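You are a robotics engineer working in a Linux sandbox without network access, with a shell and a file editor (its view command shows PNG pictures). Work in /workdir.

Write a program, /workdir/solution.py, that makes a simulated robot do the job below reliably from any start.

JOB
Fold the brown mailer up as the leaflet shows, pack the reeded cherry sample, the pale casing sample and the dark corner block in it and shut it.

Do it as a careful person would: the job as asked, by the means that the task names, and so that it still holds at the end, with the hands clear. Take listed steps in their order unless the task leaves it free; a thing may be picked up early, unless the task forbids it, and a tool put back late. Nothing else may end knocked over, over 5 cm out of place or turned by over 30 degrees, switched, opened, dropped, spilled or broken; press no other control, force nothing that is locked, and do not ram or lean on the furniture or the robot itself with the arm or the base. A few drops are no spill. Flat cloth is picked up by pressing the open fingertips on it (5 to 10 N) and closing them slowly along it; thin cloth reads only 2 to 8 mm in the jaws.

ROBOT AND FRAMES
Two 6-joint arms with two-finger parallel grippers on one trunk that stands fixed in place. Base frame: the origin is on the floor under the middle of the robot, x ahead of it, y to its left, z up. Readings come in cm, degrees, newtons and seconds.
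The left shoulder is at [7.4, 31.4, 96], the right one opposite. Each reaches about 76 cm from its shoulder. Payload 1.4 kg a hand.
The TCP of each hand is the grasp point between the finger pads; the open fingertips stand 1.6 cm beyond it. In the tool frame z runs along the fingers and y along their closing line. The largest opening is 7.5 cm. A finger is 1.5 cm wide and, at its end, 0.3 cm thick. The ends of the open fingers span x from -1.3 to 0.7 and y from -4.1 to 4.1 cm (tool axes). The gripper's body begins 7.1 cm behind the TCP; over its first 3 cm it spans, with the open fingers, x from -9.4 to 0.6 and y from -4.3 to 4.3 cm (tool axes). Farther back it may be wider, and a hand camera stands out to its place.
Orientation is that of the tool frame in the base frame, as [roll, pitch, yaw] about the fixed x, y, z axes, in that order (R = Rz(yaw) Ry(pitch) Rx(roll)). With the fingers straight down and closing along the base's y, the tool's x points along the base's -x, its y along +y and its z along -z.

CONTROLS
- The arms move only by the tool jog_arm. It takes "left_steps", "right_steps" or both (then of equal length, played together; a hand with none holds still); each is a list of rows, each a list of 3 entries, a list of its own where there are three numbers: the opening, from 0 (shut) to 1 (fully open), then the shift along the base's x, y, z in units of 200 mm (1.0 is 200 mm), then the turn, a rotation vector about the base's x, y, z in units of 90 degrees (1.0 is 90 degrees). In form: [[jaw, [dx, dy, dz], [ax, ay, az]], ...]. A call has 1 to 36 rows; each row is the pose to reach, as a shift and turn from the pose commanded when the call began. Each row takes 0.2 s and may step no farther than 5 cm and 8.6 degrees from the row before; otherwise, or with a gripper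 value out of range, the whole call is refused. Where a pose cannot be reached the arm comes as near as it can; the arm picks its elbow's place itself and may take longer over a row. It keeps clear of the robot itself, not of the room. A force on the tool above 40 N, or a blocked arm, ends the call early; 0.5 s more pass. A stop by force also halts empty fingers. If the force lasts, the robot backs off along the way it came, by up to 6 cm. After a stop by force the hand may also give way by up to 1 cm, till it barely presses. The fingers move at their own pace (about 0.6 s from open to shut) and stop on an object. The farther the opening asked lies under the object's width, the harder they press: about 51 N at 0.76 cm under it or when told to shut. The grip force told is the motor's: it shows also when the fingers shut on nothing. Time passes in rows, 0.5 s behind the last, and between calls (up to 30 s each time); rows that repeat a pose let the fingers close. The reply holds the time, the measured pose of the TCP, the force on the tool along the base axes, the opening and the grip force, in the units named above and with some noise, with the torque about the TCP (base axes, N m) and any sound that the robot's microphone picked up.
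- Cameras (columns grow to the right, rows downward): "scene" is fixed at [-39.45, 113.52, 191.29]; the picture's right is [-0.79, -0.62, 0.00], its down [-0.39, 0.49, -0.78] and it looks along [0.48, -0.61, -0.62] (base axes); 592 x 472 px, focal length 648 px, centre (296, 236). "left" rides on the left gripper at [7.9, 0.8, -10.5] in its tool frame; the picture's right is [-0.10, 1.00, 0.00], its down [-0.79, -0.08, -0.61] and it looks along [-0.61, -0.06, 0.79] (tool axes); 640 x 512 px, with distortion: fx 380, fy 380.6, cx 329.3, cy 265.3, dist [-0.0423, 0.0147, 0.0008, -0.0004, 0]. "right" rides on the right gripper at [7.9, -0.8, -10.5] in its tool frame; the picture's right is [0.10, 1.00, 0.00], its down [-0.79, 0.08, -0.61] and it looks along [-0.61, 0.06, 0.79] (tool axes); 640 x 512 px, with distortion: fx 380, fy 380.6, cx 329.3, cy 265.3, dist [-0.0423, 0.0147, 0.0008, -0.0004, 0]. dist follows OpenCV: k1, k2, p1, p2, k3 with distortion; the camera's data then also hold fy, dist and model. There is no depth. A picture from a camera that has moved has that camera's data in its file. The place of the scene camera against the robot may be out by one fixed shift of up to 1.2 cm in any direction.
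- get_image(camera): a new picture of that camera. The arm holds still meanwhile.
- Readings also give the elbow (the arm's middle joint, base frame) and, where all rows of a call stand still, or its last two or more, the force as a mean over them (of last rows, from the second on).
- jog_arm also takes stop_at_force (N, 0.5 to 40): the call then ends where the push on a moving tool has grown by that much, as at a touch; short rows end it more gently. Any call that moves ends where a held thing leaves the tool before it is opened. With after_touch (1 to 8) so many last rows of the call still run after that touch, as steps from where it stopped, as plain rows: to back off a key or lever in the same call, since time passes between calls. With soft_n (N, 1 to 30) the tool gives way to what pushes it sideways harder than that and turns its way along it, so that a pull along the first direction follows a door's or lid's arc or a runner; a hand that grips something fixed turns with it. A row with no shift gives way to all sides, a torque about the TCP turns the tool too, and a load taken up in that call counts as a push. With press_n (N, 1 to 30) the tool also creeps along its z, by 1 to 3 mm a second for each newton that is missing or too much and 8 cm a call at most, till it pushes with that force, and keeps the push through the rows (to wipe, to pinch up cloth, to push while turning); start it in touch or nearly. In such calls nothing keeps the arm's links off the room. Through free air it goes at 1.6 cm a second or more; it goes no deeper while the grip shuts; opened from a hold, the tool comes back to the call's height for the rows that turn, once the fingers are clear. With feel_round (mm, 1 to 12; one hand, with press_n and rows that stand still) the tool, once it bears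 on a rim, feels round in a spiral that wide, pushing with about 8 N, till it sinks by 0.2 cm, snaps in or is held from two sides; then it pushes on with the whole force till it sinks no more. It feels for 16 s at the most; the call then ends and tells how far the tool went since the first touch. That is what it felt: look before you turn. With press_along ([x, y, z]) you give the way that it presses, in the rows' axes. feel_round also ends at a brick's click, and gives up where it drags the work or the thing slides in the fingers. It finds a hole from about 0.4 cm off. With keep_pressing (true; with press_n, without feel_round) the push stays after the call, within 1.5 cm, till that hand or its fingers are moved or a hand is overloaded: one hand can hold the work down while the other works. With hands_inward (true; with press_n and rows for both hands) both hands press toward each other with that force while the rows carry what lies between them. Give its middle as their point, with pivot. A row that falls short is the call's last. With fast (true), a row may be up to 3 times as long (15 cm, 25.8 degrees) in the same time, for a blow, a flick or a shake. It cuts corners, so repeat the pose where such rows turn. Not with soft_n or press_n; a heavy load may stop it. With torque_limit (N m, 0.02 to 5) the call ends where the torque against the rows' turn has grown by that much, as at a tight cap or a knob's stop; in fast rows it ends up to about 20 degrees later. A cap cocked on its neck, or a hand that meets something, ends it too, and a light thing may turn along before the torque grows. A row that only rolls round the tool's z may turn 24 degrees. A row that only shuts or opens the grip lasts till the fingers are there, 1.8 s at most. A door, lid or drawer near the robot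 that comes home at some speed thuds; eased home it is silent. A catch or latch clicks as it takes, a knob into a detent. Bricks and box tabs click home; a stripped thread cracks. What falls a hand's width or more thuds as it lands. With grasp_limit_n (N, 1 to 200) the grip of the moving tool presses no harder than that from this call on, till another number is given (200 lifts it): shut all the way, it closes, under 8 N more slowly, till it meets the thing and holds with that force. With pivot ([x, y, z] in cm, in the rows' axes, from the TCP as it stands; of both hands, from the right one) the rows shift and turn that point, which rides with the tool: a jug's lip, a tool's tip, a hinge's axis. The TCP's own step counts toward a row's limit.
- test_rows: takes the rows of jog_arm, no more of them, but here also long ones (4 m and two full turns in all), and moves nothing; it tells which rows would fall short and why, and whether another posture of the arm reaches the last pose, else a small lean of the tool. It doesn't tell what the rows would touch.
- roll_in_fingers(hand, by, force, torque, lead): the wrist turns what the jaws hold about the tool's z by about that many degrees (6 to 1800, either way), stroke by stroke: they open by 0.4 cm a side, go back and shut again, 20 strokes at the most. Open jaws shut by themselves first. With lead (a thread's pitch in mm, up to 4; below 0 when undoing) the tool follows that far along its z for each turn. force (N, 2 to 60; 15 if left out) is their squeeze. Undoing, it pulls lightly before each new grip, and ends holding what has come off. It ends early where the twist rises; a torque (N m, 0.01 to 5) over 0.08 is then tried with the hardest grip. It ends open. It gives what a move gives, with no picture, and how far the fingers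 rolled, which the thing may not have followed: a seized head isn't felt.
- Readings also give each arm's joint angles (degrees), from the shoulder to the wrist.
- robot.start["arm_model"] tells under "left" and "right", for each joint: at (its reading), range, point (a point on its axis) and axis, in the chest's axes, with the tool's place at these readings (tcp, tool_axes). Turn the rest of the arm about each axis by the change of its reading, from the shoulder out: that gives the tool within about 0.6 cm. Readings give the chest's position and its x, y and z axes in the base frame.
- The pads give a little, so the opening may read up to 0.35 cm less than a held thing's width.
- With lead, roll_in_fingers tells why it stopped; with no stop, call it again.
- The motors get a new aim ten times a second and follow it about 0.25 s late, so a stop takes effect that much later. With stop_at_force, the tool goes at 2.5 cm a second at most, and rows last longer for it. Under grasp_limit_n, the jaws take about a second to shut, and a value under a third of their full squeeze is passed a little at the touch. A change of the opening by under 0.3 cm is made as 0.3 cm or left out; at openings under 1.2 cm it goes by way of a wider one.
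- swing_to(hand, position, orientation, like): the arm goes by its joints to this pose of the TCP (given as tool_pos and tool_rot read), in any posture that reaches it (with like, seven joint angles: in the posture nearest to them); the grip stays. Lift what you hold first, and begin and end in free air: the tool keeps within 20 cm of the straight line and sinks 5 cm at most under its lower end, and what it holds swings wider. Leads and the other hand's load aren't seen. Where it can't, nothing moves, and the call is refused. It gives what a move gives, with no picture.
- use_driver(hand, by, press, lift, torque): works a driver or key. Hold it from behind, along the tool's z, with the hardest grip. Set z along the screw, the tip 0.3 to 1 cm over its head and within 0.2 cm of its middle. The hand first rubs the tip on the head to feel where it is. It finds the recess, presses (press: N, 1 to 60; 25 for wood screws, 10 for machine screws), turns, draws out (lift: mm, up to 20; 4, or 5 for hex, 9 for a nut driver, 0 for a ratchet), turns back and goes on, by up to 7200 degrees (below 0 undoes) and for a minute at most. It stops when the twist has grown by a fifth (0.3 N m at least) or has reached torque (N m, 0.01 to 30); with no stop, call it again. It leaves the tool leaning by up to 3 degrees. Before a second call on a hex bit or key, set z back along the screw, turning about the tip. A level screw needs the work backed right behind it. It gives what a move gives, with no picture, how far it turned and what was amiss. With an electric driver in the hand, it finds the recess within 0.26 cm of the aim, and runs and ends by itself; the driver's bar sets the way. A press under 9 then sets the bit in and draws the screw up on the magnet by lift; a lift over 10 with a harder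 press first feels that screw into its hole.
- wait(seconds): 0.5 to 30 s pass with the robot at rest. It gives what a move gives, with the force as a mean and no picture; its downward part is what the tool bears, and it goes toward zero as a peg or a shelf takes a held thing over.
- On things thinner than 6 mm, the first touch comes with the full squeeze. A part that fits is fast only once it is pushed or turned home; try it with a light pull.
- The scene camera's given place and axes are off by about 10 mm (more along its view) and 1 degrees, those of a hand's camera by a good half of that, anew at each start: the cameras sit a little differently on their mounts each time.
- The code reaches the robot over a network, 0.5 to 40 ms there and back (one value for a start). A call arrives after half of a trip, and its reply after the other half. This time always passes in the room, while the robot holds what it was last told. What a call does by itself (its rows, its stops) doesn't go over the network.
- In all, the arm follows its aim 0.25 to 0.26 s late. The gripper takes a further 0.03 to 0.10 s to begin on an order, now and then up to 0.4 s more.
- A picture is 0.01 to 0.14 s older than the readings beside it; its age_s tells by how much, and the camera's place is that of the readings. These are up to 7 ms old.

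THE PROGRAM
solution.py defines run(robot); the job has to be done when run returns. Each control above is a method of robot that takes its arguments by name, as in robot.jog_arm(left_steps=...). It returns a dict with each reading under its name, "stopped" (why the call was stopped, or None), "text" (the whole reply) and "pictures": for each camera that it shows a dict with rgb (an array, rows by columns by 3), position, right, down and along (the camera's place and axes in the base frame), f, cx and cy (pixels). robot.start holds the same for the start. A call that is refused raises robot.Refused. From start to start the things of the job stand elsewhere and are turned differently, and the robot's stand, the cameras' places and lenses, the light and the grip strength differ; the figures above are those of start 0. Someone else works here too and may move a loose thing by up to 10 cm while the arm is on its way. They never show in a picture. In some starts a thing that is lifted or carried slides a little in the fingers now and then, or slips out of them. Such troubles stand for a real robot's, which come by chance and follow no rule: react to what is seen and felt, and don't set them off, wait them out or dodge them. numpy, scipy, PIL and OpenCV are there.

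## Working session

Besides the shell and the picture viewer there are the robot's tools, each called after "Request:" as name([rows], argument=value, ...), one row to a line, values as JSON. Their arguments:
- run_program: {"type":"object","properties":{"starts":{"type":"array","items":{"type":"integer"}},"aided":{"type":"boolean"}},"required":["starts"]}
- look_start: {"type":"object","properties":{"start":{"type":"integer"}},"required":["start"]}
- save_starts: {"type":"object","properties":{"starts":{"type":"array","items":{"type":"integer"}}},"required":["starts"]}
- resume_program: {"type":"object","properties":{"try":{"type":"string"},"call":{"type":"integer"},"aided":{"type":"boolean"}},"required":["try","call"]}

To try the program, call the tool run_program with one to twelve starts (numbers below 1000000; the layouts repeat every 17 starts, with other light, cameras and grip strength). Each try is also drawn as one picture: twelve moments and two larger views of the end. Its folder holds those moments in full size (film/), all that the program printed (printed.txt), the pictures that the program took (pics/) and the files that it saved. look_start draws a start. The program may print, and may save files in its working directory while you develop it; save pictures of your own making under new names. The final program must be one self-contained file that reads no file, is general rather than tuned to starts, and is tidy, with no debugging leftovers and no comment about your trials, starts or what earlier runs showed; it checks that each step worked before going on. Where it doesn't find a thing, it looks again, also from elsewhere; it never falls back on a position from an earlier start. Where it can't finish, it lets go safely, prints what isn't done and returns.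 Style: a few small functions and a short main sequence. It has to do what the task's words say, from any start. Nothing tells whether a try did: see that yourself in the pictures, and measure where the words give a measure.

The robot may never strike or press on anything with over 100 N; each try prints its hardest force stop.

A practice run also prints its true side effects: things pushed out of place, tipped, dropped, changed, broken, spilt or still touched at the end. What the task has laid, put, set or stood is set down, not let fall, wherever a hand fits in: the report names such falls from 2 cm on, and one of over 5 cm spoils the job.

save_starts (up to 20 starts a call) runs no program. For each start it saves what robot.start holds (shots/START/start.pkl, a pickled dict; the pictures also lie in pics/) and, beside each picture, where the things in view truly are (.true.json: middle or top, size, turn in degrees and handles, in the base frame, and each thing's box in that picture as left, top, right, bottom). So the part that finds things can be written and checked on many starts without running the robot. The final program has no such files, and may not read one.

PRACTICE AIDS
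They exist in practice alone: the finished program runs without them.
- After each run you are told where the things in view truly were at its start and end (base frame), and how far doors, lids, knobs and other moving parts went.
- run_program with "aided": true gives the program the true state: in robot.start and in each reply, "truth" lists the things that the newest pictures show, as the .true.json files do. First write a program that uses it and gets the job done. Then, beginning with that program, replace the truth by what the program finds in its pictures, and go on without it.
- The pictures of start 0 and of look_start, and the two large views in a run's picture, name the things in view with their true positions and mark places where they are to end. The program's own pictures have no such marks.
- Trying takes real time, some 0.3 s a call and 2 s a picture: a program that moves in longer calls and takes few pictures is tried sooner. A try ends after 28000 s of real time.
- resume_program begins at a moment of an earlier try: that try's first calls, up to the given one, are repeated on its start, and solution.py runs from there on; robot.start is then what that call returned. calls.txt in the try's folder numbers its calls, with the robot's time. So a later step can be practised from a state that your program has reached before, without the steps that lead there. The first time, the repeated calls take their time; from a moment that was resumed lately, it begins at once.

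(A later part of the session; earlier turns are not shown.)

```bash
cd /workdir; ls; ls dev runs tmp; cat dev/lib.py
```

```text
dev
pics
runs
shots
solution.py
start0
tmp
dev:
__pycache__
cal.pkl
ctl.py
lib.py
mont.py
vis.py

runs:
002_start16
003_start16
004_start16
005_start16
006_start13
006_start16
007_start16
008_start16
009_start16
010_start16
011_start16
012_start16

tmp:
cal1.pkl
cal1.py
cal2.py
cal3.py
edge.py
fing.py
fkfit.py
geo.py
kin.py
kp.py
leaf.png
m.png
rect.py
sc0.png
sc1.png
sc2.png
tips.py
import numpy as np, cv2, pickle, json
from scipy.spatial.transform import Rotation as Ro
np.set_printoptions(precision=2,suppress=True,linewidth=200)
A=np.array
def unit(v): v=np.asarray(v,float); return v/np.linalg.norm(v)
def rot(axis,deg): return Ro.from_rotvec(unit(axis)*np.radians(deg)).as_matrix()
def pose(p=(0,0,0),R=np.eye(3)):
    T=np.eye(4);T[:3,:3]=R;T[:3,3]=p;return T
inv=np.linalg.inv
def app(T,p): return np.asarray(p,float)@T[:3,:3].T+T[:3,3]
def rvec(R): return np.degrees(Ro.from_matrix(R).as_rotvec())
def axes(z,x=None,y=None):
    z=unit(z)
    if x is not None:
        y=unit(np.cross(z,x))
    else:
        y=A(y,float);y=unit(y-z*(y@z))
    return np.column_stack([np.cross(y,z),y,z])
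DOWN=axes([0,0,-1],y=[0,1,0])
def blend(a,b,s):
    return pose(a[:3,3]+(b[:3,3]-a[:3,3])*s,Ro.from_rotvec(np.radians(rvec(b[:3,:3]@a[:3,:3].T))*s).as_matrix()@a[:3,:3])
# kinematics (base frame) at q=[0,0,90,0,90,0]
Q0=A([0,0,90,0,90,0.])
LO=A([-148,-88,2,-88,2,-118.]);HI=A([173,118,175,88,178,118.])
def chain(h):
    s=1 if h=='left' else -1
    P=A([[6,30*s,91.91],[8,30*s,96],[8,30*s,122.4],[32.5,30*s,128.4],[39.9,30*s,132.35],[43.43,30*s,128.4]])
    X=A([[0,0,-s],[0,1,0],[0,1,0],[0,1,0],[0,0,s],[-s,0,0]],float)
    return P,X,pose([56.53,30*s,124.0],A([[0,0,1],[0,1,0],[-1,0,0.]]))
def rodr(a,t):
    K=A([[0,-a[2],a[1]],[a[2],0,-a[0]],[-a[1],a[0],0]]);return np.eye(3)+np.sin(t)*K+(1-np.cos(t))*K@K
def fk(h,q,full=False):
    P,X,T0=chain(h);T=np.eye(4);Ps=[];Xs=[];Ts=[]
    for p,a,v in zip(P,X,np.radians(q-Q0)):
        Ps.append(app(T,p));Xs.append(T[:3,:3]@a);r=rodr(a,v);T=T@pose(p-r@p,r);Ts.append(T)
    return (T@T0,A(Ps),A(Xs),Ts) if full else T@T0
def ik(h,T,q=None,it=60):
    s=1 if h=='left' else -1
    if q is None:
        az=np.degrees(np.arctan2(T[1,3]-30*s,T[0,3]-6));q=A([-s*az,40,90,45,90,0.])
    q=A(q,float)
    for i in range(it):
        C,P,X,_=fk(h,q,True);e=np.r_[T[:3,3]-C[:3,3],20*np.radians(rvec(T[:3,:3]@C[:3,:3].T))]
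        if np.abs(e).max()<.01: break
        J=np.vstack([np.cross(X,C[:3,3]-P).T,20*X.T]);d=np.degrees(J.T@np.linalg.solve(J@J.T+.5*np.eye(6),e))
        q=np.clip(q+d*min(1,25/np.abs(d).max()),LO,HI)
    return q,np.linalg.norm(e)
H=('left','right')
class Bot:
    def __init__(s,robot):
        s.r=robot;s.meas={};s.cmd={};s.jaw={};s.st={};s.log=[];s.n=0;s.truth={}
        s.take(robot.start)
        for h in H:
            if h in s.meas: s.cmd[h]=s.meas[h].copy();s.jaw[h]=min(1,s.st[h+'_opening']/7.5)
    def take(s,r):
        s.last=r
        for k,v in r.items():
            if k not in('pictures','truth','text'): s.st[k]=v
        for h in H:
            if h+'_tool_pos' in r: s.meas[h]=pose(r[h+'_tool_pos'],Ro.from_euler('xyz',r[h+'_tool_rot'],degrees=True).as_matrix())
        for t in r.get('truth',[]): s.truth[t['name'].replace('brown mailer ','')]=t
        s.log.append(dict(n=s.n,st=dict(s.st),meas=dict(s.meas),cmd=dict(s.cmd),truth=r.get('truth')));s.n+=1
        return r
    def save(s): pickle.dump(s.log,open('log.pkl','wb'))
    def q(s,h): return np.delete(A(s.st[h+'_joint angles']),2)
    def look(s,c):
        r=s.take(s.r.get_image(camera=c));return r['pictures'][c]
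    def play(s,paths,**kw):
        n=max(len(p) for p in paths.values())
        paths={h:list(p)+[p[-1]]*(n-len(p)) for h,p in paths.items()}
        for i in range(0,n,36):
            a={}
            for h,p in paths.items():
                c=s.cmd[h]
                a[h+'_steps']=[[float(j),((T[:3,3]-c[:3,3])/20).tolist(),(rvec(T[:3,:3]@c[:3,:3].T)/90).tolist()] for T,j in p[i:i+36]]
                s.cmd[h],s.jaw[h]=p[i:i+36][-1]
            r=s.take(s.r.jog_arm(**a,**kw))
            if r['stopped']:
                print('STOP',s.n-1,r['stopped'])
                for h in paths: s.cmd[h]=s.meas[h].copy()
                return r
        return r
    def rows(s,h,Ts,jaw=None,step=3,turn=8,hold=0):
        out=[];a=s.cmd[h];j=s.jaw[h] if jaw is None else jaw
        for b in Ts:
            n=int(max(1,np.ceil(np.linalg.norm(b[:3,3]-a[:3,3])/step),np.ceil(np.linalg.norm(rvec(b[:3,:3]@a[:3,:3].T))/turn)))
            out+=[(blend(a,b,(k+1)/n),j) for k in range(n)];a=b
        return out+[out[-1]]*hold
    def go(s,h,*Ts,jaw=None,step=3,turn=8,hold=0,**kw):
        return s.play({h:s.rows(h,Ts,jaw,step,turn,hold)},**kw)
    def both(s,L,R,jl=None,jr=None,step=3,turn=8,hold=0,**kw):
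        return s.play({'left':s.rows('left',L,jl,step,turn,hold),'right':s.rows('right',R,jr,step,turn,hold)},**kw)
    def grip(s,h,j,**kw): return s.play({h:[(s.cmd[h],j)]*2},**kw)
    def show(s,h,tag=''):
        d=s.meas[h][:3,3]-s.cmd[h][:3,3]
        print(f'#{s.n-1}',tag,h,'pos',s.meas[h][:3,3],'err',d,rvec(s.meas[h][:3,:3]@s.cmd[h][:3,:3].T),'F',s.st[h+'_force'],'open',s.st[h+'_opening'])
    def box(s):
        t=s.truth['brown mailer'];return pose([*t['centre'][:2],74],rot([0,0,1],t['yaw']))
    def angles(s): return {k:t['now'] for k,t in s.truth.items() if 'now' in t and abs(t['now'])>.5}
def cam_pose(c): return pose(c['position'],np.column_stack([c['right'],c['down'],c['along']]))
def project(c,P,T=None):
    T=cam_pose(c) if T is None else T
    p=app(inv(T),P);x=p[...,0]/p[...,2];y=p[...,1]/p[...,2]
    k1,k2,p1,p2,k3=c.get('dist',[0]*5);r=x*x+y*y;g=1+r*(k1+r*(k2+r*k3))
    return np.stack([c['f']*(x*g+2*p1*x*y+p2*(r+2*x*x))+c['cx'],c.get('fy',c['f'])*(y*g+p1*(r+2*y*y)+2*p2*x*y)+c['cy']],-1)
def load(path):
    c=json.load(open(path+'.json'));c['rgb']=cv2.imread(path+'.png')[:,:,::-1].copy();return c
CAM={'left':pose([7.93,.79,-10.43],axes([-.609,-.061,.791],y=[-.79,-.08,-.61])),'right':pose([7.9,-.79,-10.58],axes([-.609,.059,.791],y=[-.79,.08,-.61]))}
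```

```bash
cd /workdir; cat dev/ctl.py; cat solution.py; cat dev/vis.py; cat dev/mont.py
```

```text
from lib import *
import time
TIP=pose([0,0,1.6]);W=A([.2,.75,.45,.35,.35,.35]);KP=A([80,80,80,10,10,10.])
class Arm:
    def __init__(s,h,cal):
        s.h=h;s.cal=cal;s.bias=np.zeros(6);s.way=np.zeros(6);s.q=None
    def tip(s,q=None): return pose(s.cal[12:])@fk(s.h,(s.q if q is None else q)+s.cal[:6])@TIP
    def solve(s,T,q=None):
        q,e=ik(s.h,pose(-s.cal[12:])@T@inv(TIP),None if q is None else q+s.cal[:6]);return q-s.cal[:6],e
    def give(s,q,F):
        T,P,X,_=fk(s.h,q,True);return np.degrees(np.cross(X,(T@TIP)[:3,3]-P)@F/100/KP)
class Ctl:
    def __init__(s,robot,start):
        cal=pickle.load(open('/workdir/dev/cal.pkl','rb'));s.r=robot;s.truth={};s.st={};s.n=0;s.log=[];s.F=np.eye(4)
        s.arm={h:Arm(h,cal.get((start,h),np.zeros(15))) for h in H};s.take(robot.start);s.n=0
        if any(a.q is None for a in s.arm.values()): s.take(robot.wait(seconds=.5))
        for h,a in s.arm.items(): a.sent=a.meas;a.goal=a.q.copy();a.jaw=min(1,s.st[h+'_opening']/7.5);a.push=np.zeros(3)
    def take(s,r):
        s.n+=1
        for k,v in r.items():
            if k not in('pictures','truth','text'): s.st[k]=v
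        for h,a in s.arm.items():
            if h+'_tool_pos' in r:
                a.meas=pose(r[h+'_tool_pos'],Ro.from_euler('xyz',r[h+'_tool_rot'],degrees=True).as_matrix())
                a.q=ik(h,a.meas,np.delete(A(r[h+'_joint angles']),2))[0]
        for t in r.get('truth',[]): s.truth[t['name'].replace('brown mailer ','')]=t
        s.log.append(dict(n=s.n,q={h:a.q for h,a in s.arm.items()},truth=r.get('truth'),st=dict(s.st)))
        return r
    def save(s): pickle.dump(s.log,open('log.pkl','wb'))
    def look(s,c): return s.take(s.r.get_image(camera=c))['pictures'][c]
    def wait(s,t): s.take(s.r.wait(seconds=t))
    def send(s,rows,**kw):
        n=max(map(len,rows.values()));rows={h:r+[r[-1]]*(n-len(r)) for h,r in rows.items()}
        out={h:[] for h in rows};prev={h:s.arm[h].sent for h in rows}
        for i in range(n):
            m=max(int(np.ceil(max(1e-3,np.linalg.norm(r[i][0][:3,3]-prev[h][:3,3])/4.8,np.linalg.norm(rvec(r[i][0][:3,:3]@prev[h][:3,:3].T))/8.3))) for h,r in rows.items())
            for h,r in rows.items(): out[h]+=[(blend(prev[h],r[i][0],(k+1)/m),r[i][1]) for k in range(m)];prev[h]=r[i][0]
        for i in range(0,len(out[h]),36):
            a={}
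            for h,p in out.items():
                c=s.arm[h].sent;p=p[i:i+36];s.arm[h].sent=p[-1][0]
                a[h+'_steps']=[[float(j),((T[:3,3]-c[:3,3])/20).tolist(),(rvec(T[:3,:3]@c[:3,:3].T)/90).tolist()] for T,j in p]
            r=s.take(s.r.jog_arm(**a,**kw));bad=r['stopped'] or [(k,r[k]) for k in r if 'out of reach' in k or 'short' in k]
            if bad:
                print('STOP',s.n,bad)
                for h in rows: a=s.arm[h];a.sent=a.meas;a.goal=a.q.copy();a.bias*=0;a.way*=0
                return False
        return True
    def row(s,a,q,d):
        a.way=np.where(np.abs(d)>.04,np.sign(d),a.way)
        return fk(a.h,q+a.bias+a.way*W+a.give(q,a.push)),a.jaw
    def move(s,paths,step=2.5,turn=7,tol=None,jaw={},push={},tries=4,free=False,**kw):
        rows={}
        for h,Ts in paths.items():
            a=s.arm[h];a.jaw=jaw.get(h,a.jaw);a.push=s.F[:3,:3]@A(push.get(h,[0,0,0]),float);rows[h]=[];T0=a.tip(a.goal);qp=a.q
            if free: a.bias*=0
            for T in Ts:
                T=s.F@T;n=int(max(1,np.ceil(np.linalg.norm(T[:3,3]-T0[:3,3])/step),np.ceil(np.linalg.norm(rvec(T[:3,:3]@T0[:3,:3].T))/turn)))
                for k in range(n):
                    q,e=a.solve(blend(T0,T,(k+1)/n),a.goal)
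                    if e>.1: print('UNREACH',h,q,e);s.save();raise SystemExit
                    rows[h].append(s.row(a,q,q-qp));a.goal=qp=q
                T0=T
        ok=s.send(rows,**kw)
        if tol and ok: s.settle(list(paths),tol,tries)
        return ok
    def err(s,h): a=s.arm[h];return s.F[:3,:3].T@(a.tip()[:3,3]-a.tip(a.goal)[:3,3])
    def settle(s,hs,tol,tries=4,verbose=False):
        for i in range(tries):
            if verbose: print('  ',[s.err(h) for h in hs],[s.arm[h].goal-s.arm[h].q for h in hs])
            rows={}
            for h in hs:
                a=s.arm[h];e=a.goal-a.q
                if np.linalg.norm(s.err(h))>tol:
                    e=np.where(np.abs(e)>A([.04,.04,.06,.1,.12,.3]),e,0);same=np.sign(e)==a.way
                    d=e*np.where(same,.6,.1);rows[h]=[]
                    for k in range(2): a.bias=np.clip(a.bias+d/2,-8,8);rows[h].append(s.row(a,a.goal,e))
            if not rows: return
            s.send(rows)
    def go(s,h,*Ts,jaw=None,push=(0,0,0),**kw): return s.move({h:Ts},jaw={} if jaw is None else {h:jaw},push={h:push},**kw)
    def at(s,h): return inv(s.F)@s.arm[h].tip()
    def aim(s,h): return inv(s.F)@s.arm[h].tip(s.arm[h].goal)
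    def box(s):
        t=s.truth['brown mailer'];return pose([*t['centre'][:2],74],rot([0,0,1],t['yaw']))
    def angles(s): return ' '.join(f"{''.join(w[0] for w in k.split())}={t['now']:.0f}" for k,t in sorted(s.truth.items()) if 'now' in t and abs(t['now'])>.5)
    def show(s,h,tag=''):
        t=s.truth.get('brown mailer');bx=(app(inv(s.F),t['centre']),t['yaw'],t['tilt']) if t else ()
        print(f'#{s.n}',tag,h[0],s.at(h)[:3,3],'e',s.err(h),'F',np.round(s.F[:3,:3].T@s.st[h+'_force']),'o',s.st[h+'_opening'],s.angles(),*bx)
import sys; sys.path.insert(0,'/workdir/dev')
from ctl import *
def run(robot):
    b=Ctl(robot,16);b.F=b.box()
    RL=axes([.7,.2,-1],x=[-1,-.3,0])
    b.move({'left':[pose([-5,0,6],RL)],'right':[pose([23,0,8],axes([-.1,0,-1],x=[0,-1,0]))]},jaw={'left':0,'right':0})
    b.go('left',pose([-5,0,.8],RL),tol=.1);b.go('left',pose([-5,0,.3],RL),push=[0,0,-12]);b.show('left');b.look('right')
    jaw=.6;f=3.5;x0=23
    Rt=lambda el:axes([-np.cos(np.radians(el)),0,-np.sin(np.radians(el))],x=[0,-1,0])
    sg=-np.sign(Rt(80)[0,1]);off=pose([0,sg*jaw*3.75,0])
    P=lambda x,z,el=83:pose([x,0,z],Rt(el))@off
    b.go('right',P(x0+.4,3),P(x0+.4,.6),jaw=jaw,free=True,tol=.1)
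    b.go('right',P(x0+.4,.05),step=.3,push=[0,0,-1])
    b.go('right',P(x0,.05),step=.15,push=[-f,0,-1])
    b.go('right',P(x0-.4,3),step=.3,push=[-f,0,0]);b.show('right')
    b.go('right',P(x0-1.6,5.5,55),step=.5,turn=4,push=[-2,0,0]);b.show('right')
    def G(a,r=10.7,el=None):
        c,s=np.cos(np.radians(a)),np.sin(np.radians(a));return pose([9.83+r*c,0,.15+r*s],Rt(a if el is None else el))
    b.go('right',G(30,el=45)@off,step=.5);b.show('right');b.look('right')
    b.go('right',G(35,el=40),jaw=0,step=.5);b.go('right',G(35),tol=.2);b.show('right','pinch')
    last=35
    for top in (45,60,90,110,130):
        b.go('right',*[G(a) for a in np.linspace(last,top,6)],jaw=0,step=1.5,tol=.2);b.show('right',f'at {top}')
        b.go('right',G(top),jaw=1);a=top
        while a>32:
            a=max(32,a-15);b.go('right',G(a),step=1.5);b.show('right','  back')
            if b.truth['right outer wall']['now']>a-8: break
        b.wait(10);b.show('right','  waited')
        last=max(32,b.truth['right outer wall']['now']);b.go('right',G(last));b.go('right',G(last),jaw=0)
    b.save()
from lib import *
from scipy.optimize import least_squares
from scipy.ndimage import map_coordinates
HALF=[(0,-10.9),(.55,-11.05),(.92,-11.45),(1.05,-11.95),(9.5,-11.95),(9.5,-11.75),(12.3,-11.6),(14.75,-10.1),(14.75,-6.4),(14.35,-5.98),(14.35,-5.78),(16.13,-5.78),(16.13,-5.35),(23,-5.05),(23,-4),(23.25,-3.9),(23.25,-2),(23,-1.9),(23,1.9),(23.25,2),(23.25,3.9),(23,4),(23,5.05),(16.13,5.35),(16.13,5.78),(14.35,5.78),(14.35,5.98),(14.75,6.4),(14.75,10.1),(12.3,11.6),(9.5,11.75),(9.5,12.4),(11,13.1),(12.1,14),(13,15.1),(14.15,17),(14.15,20.4),(8.7,22.15),(8.7,22.93),(8.2,22.93),(8.2,26.5),(7.93,27.5),(7.2,28.23),(6.2,28.5),(0,28.5)]
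SLOT=[(8.9,1.75),(8.9,4.15),(9.4,4.15),(9.4,1.75),(8.9,1.75)]
def samples(step=.5):
    P=[];N=[];S=[];k=0
    for poly in (HALF,SLOT,[(x,-y) for x,y in SLOT[::-1]]):
        for a,b in zip(A(poly[:-1],float),A(poly[1:],float)):
            l=np.linalg.norm(b-a);k+=1
            if l<.55: continue
            d=(b-a)/l;n=max(1,int(l/step))
            for t in (np.arange(n)+.5)/n:
                p=a+d*l*t
                for s in (1,-1): P.append([s*p[0],p[1],.3]);N.append([s*d[1],-d[0],0]);S.append(k)
    return A(P),A(N),A(S)
def cardness(rgb):
    f=rgb.astype(np.float32);g=cv2.GaussianBlur(f,(0,0),2)[::4,::4].reshape(-1,3)
    g=g[g.sum(1)>150];ch=np.log(g[:,0]+1)-np.log(g[:,1]+1);tab=np.median(g[ch<np.percentile(ch,8)],0)
    f=f/tab;return f[...,0]-.5*(f[...,1]+f[...,2]),f.mean(2)
def dT(x): return pose(x[:3],Ro.from_rotvec(np.radians(x[3:6])).as_matrix())
def edges(c,card,lum,T,P,N,r):
    u=project(c,P,T);n=project(c,P+.05*N,T)-u
    t=project(c,P+.05*np.cross([0,0,1],N),T)-u;m=np.stack([t[:,1],-t[:,0]],1);m/=np.linalg.norm(m,axis=1)[:,None];m*=np.sign((m*n).sum(1))[:,None]
    s=np.arange(-r-2,r+2.1,.5);q=u[:,None]+m[:,None]*s[None,:,None]
    v=map_coordinates(card,[q[...,1],q[...,0]],order=1,cval=np.nan);l=map_coordinates(lum,[q[...,1],q[...,0]],order=1,cval=np.nan)
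    g=np.nan_to_num(v[:,:-4]-v[:,4:]);sc=s[2:-2]
    far=np.minimum(np.arange(g.shape[1])+12,len(s)-1);g=g*(np.nan_to_num(l[:,far])>.4)
    k=np.argmax(g*np.exp(-.5*(sc/r)**2),1);k=np.clip(k,1,g.shape[1]-2);i=np.arange(len(P))
    a,b,d=g[i,k-1],g[i,k],g[i,k+1];off=sc[k]+.5*np.clip(.5*(a-d)/np.minimum(a-2*b+d,-1e-6),-1,1)
    ok=(b>.12)&(app(inv(T),P)[:,2]>3)
    return u+m*off[:,None],m,ok
def fit(c,T,P,N,rs=(40,30,20,12,8,5,3,3)):
    card,lum=cardness(c['rgb']);card=cv2.GaussianBlur(card,(0,0),.8)
    for r in rs:
        e,m,ok=edges(c,card,lum,T,P,N,r)
        f=lambda x:np.r_[((project(c,P[ok],T@dT(x))-e[ok])*m[ok]).sum(1),x*(r/8 if r>10 else .02)]
        res=least_squares(f,np.zeros(6),loss='cauchy',f_scale=max(.7,r/6));T=T@dT(res.x)
    return T,e,m,ok,f(res.x)[:-6]
def apex(rgb,u,v,r=24):
    """top of a dark finger near (u,v)"""
    u,v=int(u),int(v);g=rgb[v-r:v+r+14,u-r-10:u+r+10].astype(np.float32).mean(2)
    lo=np.percentile(g[-8:],25);hi=np.percentile(g[:12],30)
    if hi<lo*1.5+8: return None
    dark=(g<(lo+hi)/2).astype(np.uint8);dark=cv2.morphologyEx(dark,cv2.MORPH_OPEN,np.ones((3,3),np.uint8))
    n,lab=cv2.connectedComponents(dark);k=np.bincount(lab[-1],minlength=n)[1:]
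    if not len(k) or k.max()==0: return None
    m=lab==k.argmax()+1;top=np.nonzero(m.any(1))[0][0]
    if top<4 or top>len(g)-12: return None
    x=int(np.nonzero(m[top+2])[0].mean())
    if x<10 or x>g.shape[1]-11: return None
    w=g[top-3:top+8,x-10:x+11];bg=np.median(w[0]);fg=np.median(w[7:,9:12]);d=np.clip((bg-w)/(bg-fg),0,1);d[d<.12]=0
    if d[0].sum()>1.5 or d[7].sum()>17: return None
    return A([u-r-10+x-10+(d[3:7].sum(0)@np.arange(21))/d[3:7].sum(),v-r+top-3+6.5-d[:7,8:13].mean(1).sum()])
import sys,cv2,numpy as np,glob,os
# usage: mont.py run cols scale names...
rn=sys.argv[1].split(':');run=sorted(glob.glob('/workdir/runs/%03d_%s'%(int(rn[0]),'start'+rn[1] if len(rn)>1 else '*')))[0];cols=int(sys.argv[2]);sc=float(sys.argv[3])
fs=[]
for a in sys.argv[4:]:
    if a=='all': fs+=sorted(glob.glob(run+'/pics/*.png'))[3:]
    elif a.startswith('f'): fs+=sorted(glob.glob(run+'/film/%02d_*.png'%int(a[1:])))
    elif '-' in a:
        lo,hi=map(int,a.split('-'));fs+=[f for f in sorted(glob.glob(run+'/pics/*.png')) if lo<=int(os.path.basename(f).split('_')[0])<=hi]
    elif a.isdigit(): fs+=sorted(glob.glob(run+'/pics/%03d_*.png'%int(a)))
    else: fs+=sorted(glob.glob(run+'/'+a))
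T=[]
for f in fs:
    im=cv2.imread(f);k=min(640/im.shape[1],512/im.shape[0],1);im=cv2.resize(im,None,fx=k,fy=k,interpolation=cv2.INTER_AREA) if k<1 else im
    c=np.zeros((512,640,3),np.uint8);c[:im.shape[0],:im.shape[1]]=im
    c=cv2.resize(c,None,fx=sc,fy=sc,interpolation=cv2.INTER_AREA if sc<1 else cv2.INTER_CUBIC)
    cv2.putText(c,os.path.basename(f)[:-4],(4,16),0,.55,(0,255,255),2);T.append(c)
while len(T)%cols: T.append(T[0]*0)
cv2.imwrite('/workdir/tmp/m.png',np.vstack([np.hstack(T[i:i+cols]) for i in range(0,len(T),cols)]))
print(len(fs))
```

View /workdir/start0/pics/000_scene.png

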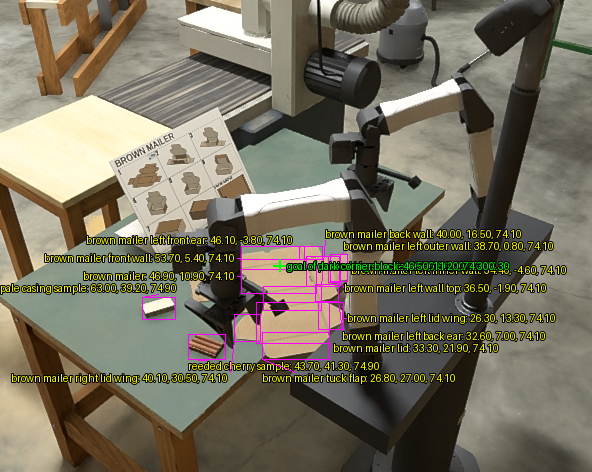

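View /workdir/tmp/leaf.png

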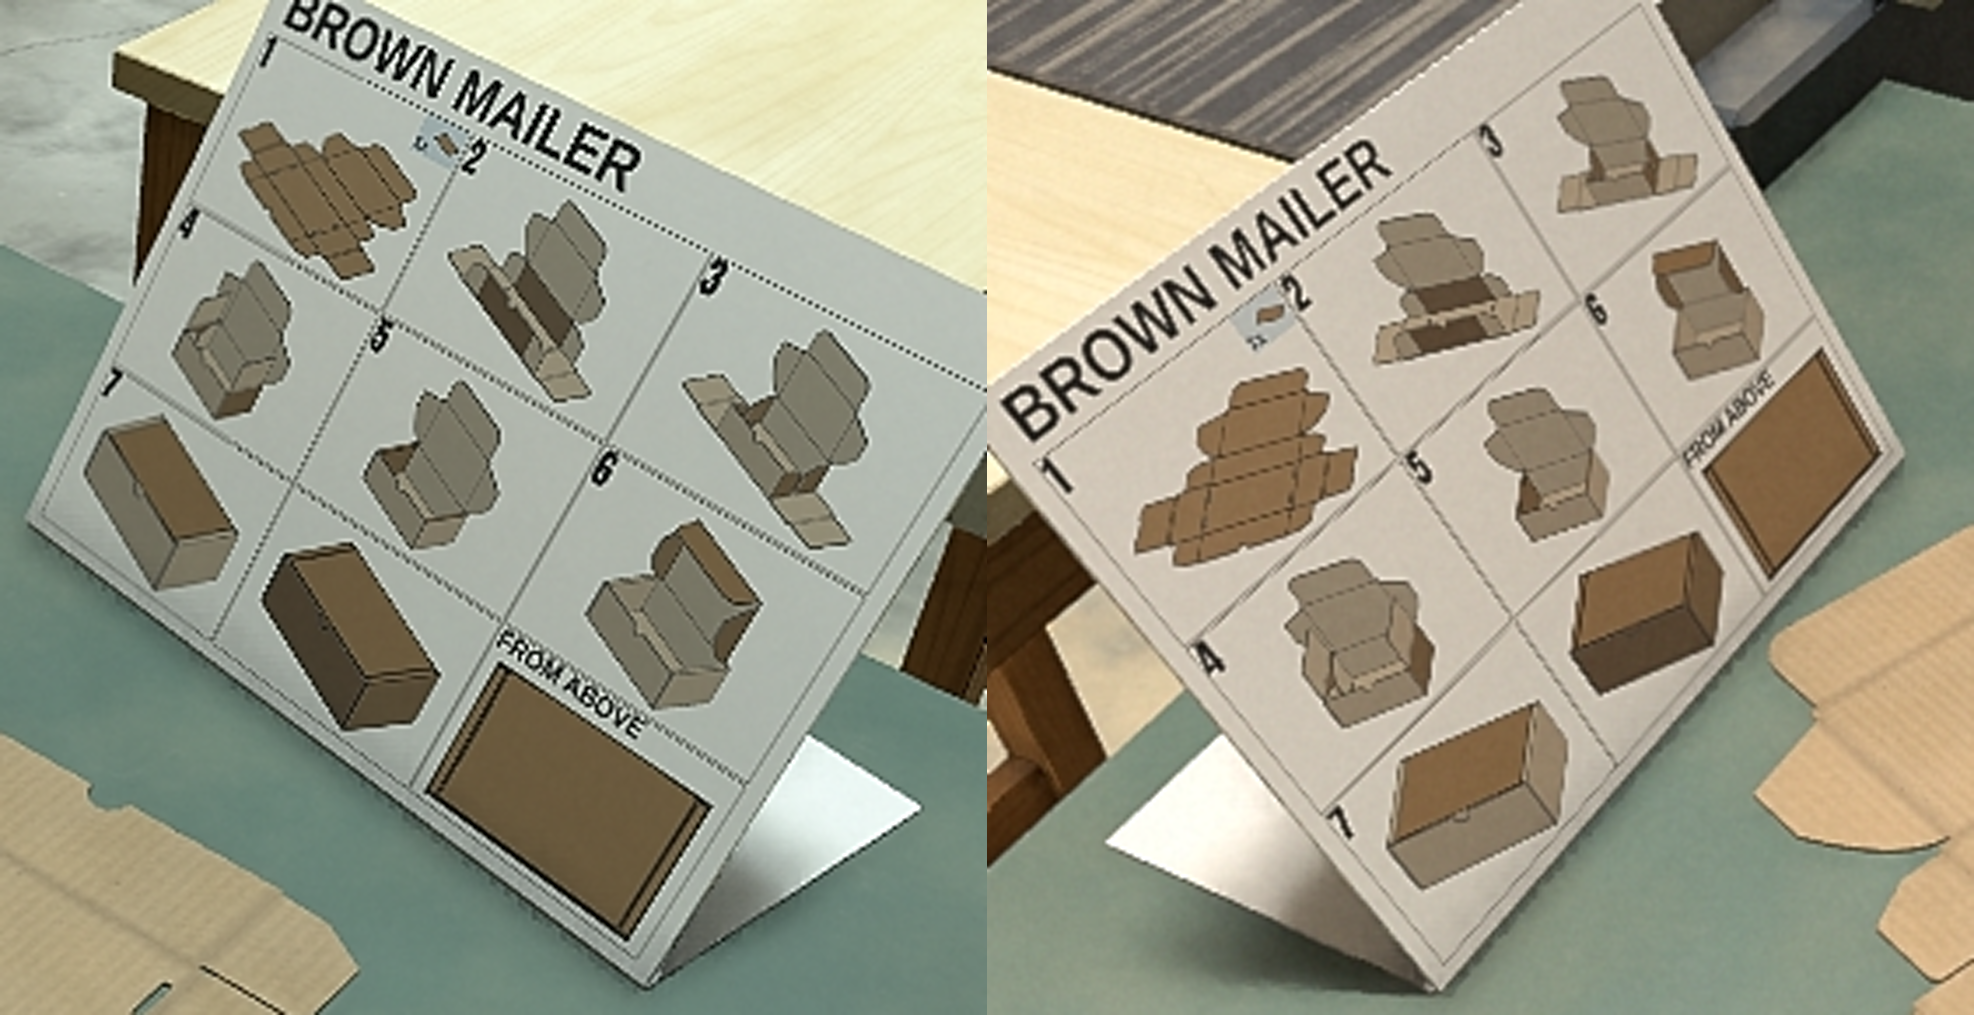

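```bash
cd /workdir; ls runs/012_start16 runs/012_start16/pics runs/012_start16/film; cat runs/012_start16/printed.txt | head -40; cat runs/011_start16/printed.txt | head -40; cat shots/16/pics/000_scene.true.json | head -120
```

```text
runs/012_start16:
calls.txt
film
film.png
log.pkl
pics
printed.txt
solution.py

runs/012_start16/film:
00_0s.png
01_5s.png
02_17s.png
03_23s.png
04_37s.png
05_42s.png
06_61s.png
07_66s.png
08_77s.png
09_83s.png
10_101s.png
11_102s.png

runs/012_start16/pics:
000_left.json
000_left.png
000_right.json
000_right.png
000_scene.json
000_scene.png
007_right.json
007_right.png
020_right.json
020_right.png
#5  l [-5.52 -0.86 -0.01] e [-0.52 -0.86 -0.31] F [-1. -1. 14.] o 0.0  [0.  0.  0.1] -86.0 0
#14  r [18.93 -0.1   3.27] e [-1.44 -0.1  -0.01] F [-1.  0. -2.] o 4.45  [0.  0.  0.1] -86.0 0
#15  r [18.71 -0.14  7.06] e [-0.84 -0.14  0.27] F [-1. -4. -0.] o 4.45  [0.  0.  0.1] -86.0 0
#16  r [17.51 -0.02  7.01] e [ 0.   -0.03 -0.08] F [-1. -4.  0.] o 4.45  [0.  0.  0.1] -86.0 0
#19 pinch r [18.65 -0.08  6.3 ] e [ 0.05 -0.08  0.01] F [-4. -6.  1.] o 0.0  [0.  0.  0.1] -86.0 0
#20 at 45 r [17.37  0.    7.68] e [-0.02  0.   -0.03] F [ 2.  6. -2.] o 0.0  [0.  0.  0.1] -86.0 0
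#22   back r [18.98 -0.17  5.77] e [ 0.08 -0.17 -0.06] F [-3. -4.  2.] o 7.48  [0.  0.  0.1] -86.0 0
#23   waited r [19.03 -0.14  5.77] e [ 0.13 -0.13 -0.06] F [-3. -3.  1.] o 7.48  [0.  0.  0.1] -86.0 0
#26 at 60 r [15.11 -0.06  9.4 ] e [-0.07 -0.06 -0.01] F [ 1.  4. -0.] o 0.0  [0.  0.  0.1] -86.0 0
#28   back r [17.46 -0.01  7.73] e [ 0.07 -0.01  0.01] F [-3. -6.  0.] o 7.51  [0.  0.  0.1] -86.0 0
#29   back r [18.97 -0.03  5.73] e [ 0.07 -0.03 -0.09] F [-3. -6.  1.] o 7.51  [0.  0.  0.1] -86.0 0
#30   waited r [19.02 -0.01  5.73] e [ 0.11 -0.01 -0.1 ] F [-3. -3.  1.] o 7.51  [0.  0.  0.1] -86.0 0
#34 at 90 r [ 9.88  0.05 10.85] e [ 0.05  0.05 -0.  ] F [ 2. -7.  0.] o 0.0  [0.  0.  0.1] -86.0 0
#36   back r [12.57  0.19 10.54] e [-0.03  0.19  0.06] F [-0.  0. -0.] o 7.51  [0.  0.  0.1] -86.0 0
#37   back r [15.22  0.13  9.36] e [ 0.04  0.13 -0.06] F [-0.  1.  1.] o 7.51  [0.  0.  0.1] -86.0 0
#38   back r [17.51  0.17  7.72] e [0.11 0.18 0.  ] F [-3. -5.  2.] o 7.51  [0.  0.  0.1] -86.0 0
#39   back r [19.05 -0.01  5.83] e [ 0.15 -0.01  0.01] F [-3. -5.  2.] o 7.51  [0.  0.  0.1] -86.0 0
#40   waited r [19.17  0.09  5.78] e [ 0.26  0.09 -0.04] F [-3. -3.  0.] o 7.51  [0.  0.  0.1] -86.0 0
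#43 at 110 r [ 6.16  0.04 10.27] e [-0.01  0.04  0.07] F [ 6. -8. -1.] o 0.0  [0.  0.  0.1] -86.0 0
#45   back r [ 8.87  0.16 10.83] e [-0.03  0.16  0.03] F [-2.  2.  0.] o 7.48  [0.  0.  0.1] -86.0 0
#46   back r [11.55  0.18 10.84] e [-0.14  0.18  0.15] F [-2.  7.  1.] o 7.48  [0.  0.  0.1] -86.0 0
#47   back r [14.35  0.23 10.02] e [-0.    0.23  0.18] F [0. 0. 1.] o 7.48  [0.  0.  0.1] -86.0 0
#48   back r [16.68 -0.04  8.43] e [-0.03 -0.04  0.08] F [-1. -5.  0.] o 7.48  [0.  0.  0.1] -86.0 0
#49   back r [18.68  0.12  6.4 ] e [0.08 0.12 0.11] F [-2. -3.  0.] o 7.48  [0.  0.  0.1] -86.0 0
#50   back r [19.03  0.12  5.92] e [0.13 0.12 0.1 ] F [-2. -6.  1.] o 7.48  [0.  0.  0.1] -86.0 0
#51   waited r [19.08  0.17  5.92] e [0.17 0.17 0.1 ] F [-2. -3.  1.] o 7.48  [0.  0.  0.1] -86.0 0
UNREACH right [ 40.43  70.36  30.61  84.38 117.51  43.52] 6.141835396764317
#7  l [ 1.48 -0.64  0.05] e [-0.52 -0.64 -0.25] F [ 3.  2. 14.] o 0.0  [0.  0.  0.1] -86.0 0
0.12 2 [23.37 -0.28 -0.24] [22.65 -0.26 -0.05] [21.95 -0.13  2.89]
#12  r [19.72 -0.13  3.2 ] e [-0.64 -0.13 -0.06] F [ 0. -0. -1.] o 4.45 riw=1 rwt=1 [0.  0.  0.1] -86.0 0
0.12 3.5 [23.32 -0.01 -0.16] [22.55 -0.03 -0.01] [22.21 -0.04  2.87]
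#21  r [19.98 -0.04  3.16] e [-0.38 -0.04 -0.1 ] F [ 2. -1. -2.] o 4.49 riw=5 row=8 rwt=6 [0.  0.  0.1] -86.0 0
#23 off r [21.75  0.1   3.41] e [-0.02  0.1   0.14] F [-1.  4. -1.] o 4.45  [0.  0.  0.1] -86.0 0
{"time_s": 0.0, "things": [{"name": "brown mailer", "centre": [41.6, -4.5, 74.1], "size": [19.6, 11.3, 0.3], "yaw": -86.0, "tilt": 0, "foot_top_z": [74.0, 74.3], "box": [225, 213, 308, 281]}, {"name": "reeded cherry sample", "centre": [33.2, 26.8, 74.9], "size": [4.4, 7.5, 1.8], "yaw": 104.0, "tilt": 0, "foot_top_z": [74.0, 75.8], "box": [179, 161, 215, 183]}, {"name": "brown mailer inside", "top": [42.0, -4.5, 74.3], "size": [15.2, 8.6], "yaw": -86.0}, {"name": "pale casing sample", "centre": [57.8, 17.8, 74.9], "size": [4.4, 7.5, 1.8], "yaw": -105.0, "tilt": 0, "foot_top_z": [74.0, 75.8], "box": [289, 169, 321, 182]}, {"name": "dark corner block", "centre": [48.6, -40.5, 74.9], "size": [4.6, 4.6, 1.8], "yaw": -137.0, "tilt": 0, "foot_top_z": [74.0, 75.8], "box": [342, 345, 378, 378]}, {"name": "brown mailer right front ear", "centre": [33.8, -17.1, 74.1], "handles": [[34.4, -19.0, 74.1]], "moves": "turns", "axis": [-1.0, -0.08, 0.0], "pivot": [33.4, -14.6, 74.1], "now": -0.0, "shut_open": [90.0, 0.0], "box": [225, 280, 261, 303]}, {"name": "brown mailer right outer wall", "centre": [42.5, -17.5, 74.1], "moves": "turns", "axis": [-1.0, -0.08, 0.0], "pivot": [42.3, -14.3, 74.1], "now": -0.0, "shut_open": [90.0, 0.0], "box": [255, 267, 321, 303]}, {"name": "brown mailer right wall top", "centre": [42.8, -20.9, 74.1], "moves": "turns", "axis": [-1.0, -0.08, 0.0], "pivot": [42.8, -20.6, 74.1], "now": 0.0, "shut_open": [90.0, 0.0], "box": [267, 287, 320, 303]}, {"name": "brown mailer right inner wall", "centre": [43.1, -24.4, 74.1], "handles": [[43.2, -26.7, 74.1]], "moves":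 "turns", "axis": [-1.0, -0.08, 0.0], "pivot": [42.8, -21.3, 74.1], "now": 0.0, "shut_open": [90.0, 0.0], "box": [268, 289, 332, 326]}, {"name": "brown mailer front wall", "centre": [32.8, -5.2, 74.1], "moves": "turns", "axis": [-0.08, 1.0, 0.0], "pivot": [35.9, -4.9, 74.1], "now": 0.0, "shut_open": [90.0, 0.0], "box": [198, 225, 254, 288]}, {"name": "brown mailer right back ear", "centre": [51.1, -15.8, 74.1], "handles": [[50.9, -17.8, 74.1]], "moves": "turns", "axis": [-1.0, -0.08, 0.0], "pivot": [51.1, -13.3, 74.1], "now": 0.0, "shut_open": [90.0, 0.0], "box": [309, 259, 339, 282]}, {"name": "brown mailer left front ear", "centre": [32.0, 6.8, 74.1], "handles": [[32.3, 8.8, 74.1]], "moves": "turns", "axis": [1.0, 0.08, 0.0], "pivot": [32.0, 4.3, 74.1], "now": -0.0, "shut_open": [90.0, 0.0], "box": [196, 213, 224, 231]}, {"name": "brown mailer left inner wall", "centre": [40.1, 15.4, 74.1], "handles": [[39.9, 17.7, 74.1]], "moves": "turns", "axis": [1.0, 0.08, 0.0], "pivot": [40.3, 12.3, 74.1], "now": 0.0, "shut_open": [90.0, 0.0], "box": [211, 186, 253, 207]}, {"name": "brown mailer left wall top", "centre": [40.3, 11.9, 74.1], "moves": "turns", "axis": [1.0, 0.08, 0.0], "pivot": [40.3, 11.6, 74.1], "now": 0.0, "shut_open": [90.0, 0.0], "box": [218, 199, 253, 208]}, {"name": "brown mailer left outer wall", "centre": [40.6, 8.5, 74.1], "moves": "turns", "axis": [1.0, 0.08, 0.0], "pivot": [40.8, 5.3, 74.1], "now": -0.0, "shut_open": [90.0, 0.0], "box": [217, 201, 274, 224]}, {"name": "brown mailer back wall", "centre": [50.4, -3.8, 74.1], "moves": "turns", "axis": [0.08, -1.0, 0.0], "pivot": [47.2, -4.1, 74.1], "now": -0.0, "shut_open": [90.0, 0.0], "box": [275, 208, 336, 266]}]}
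```

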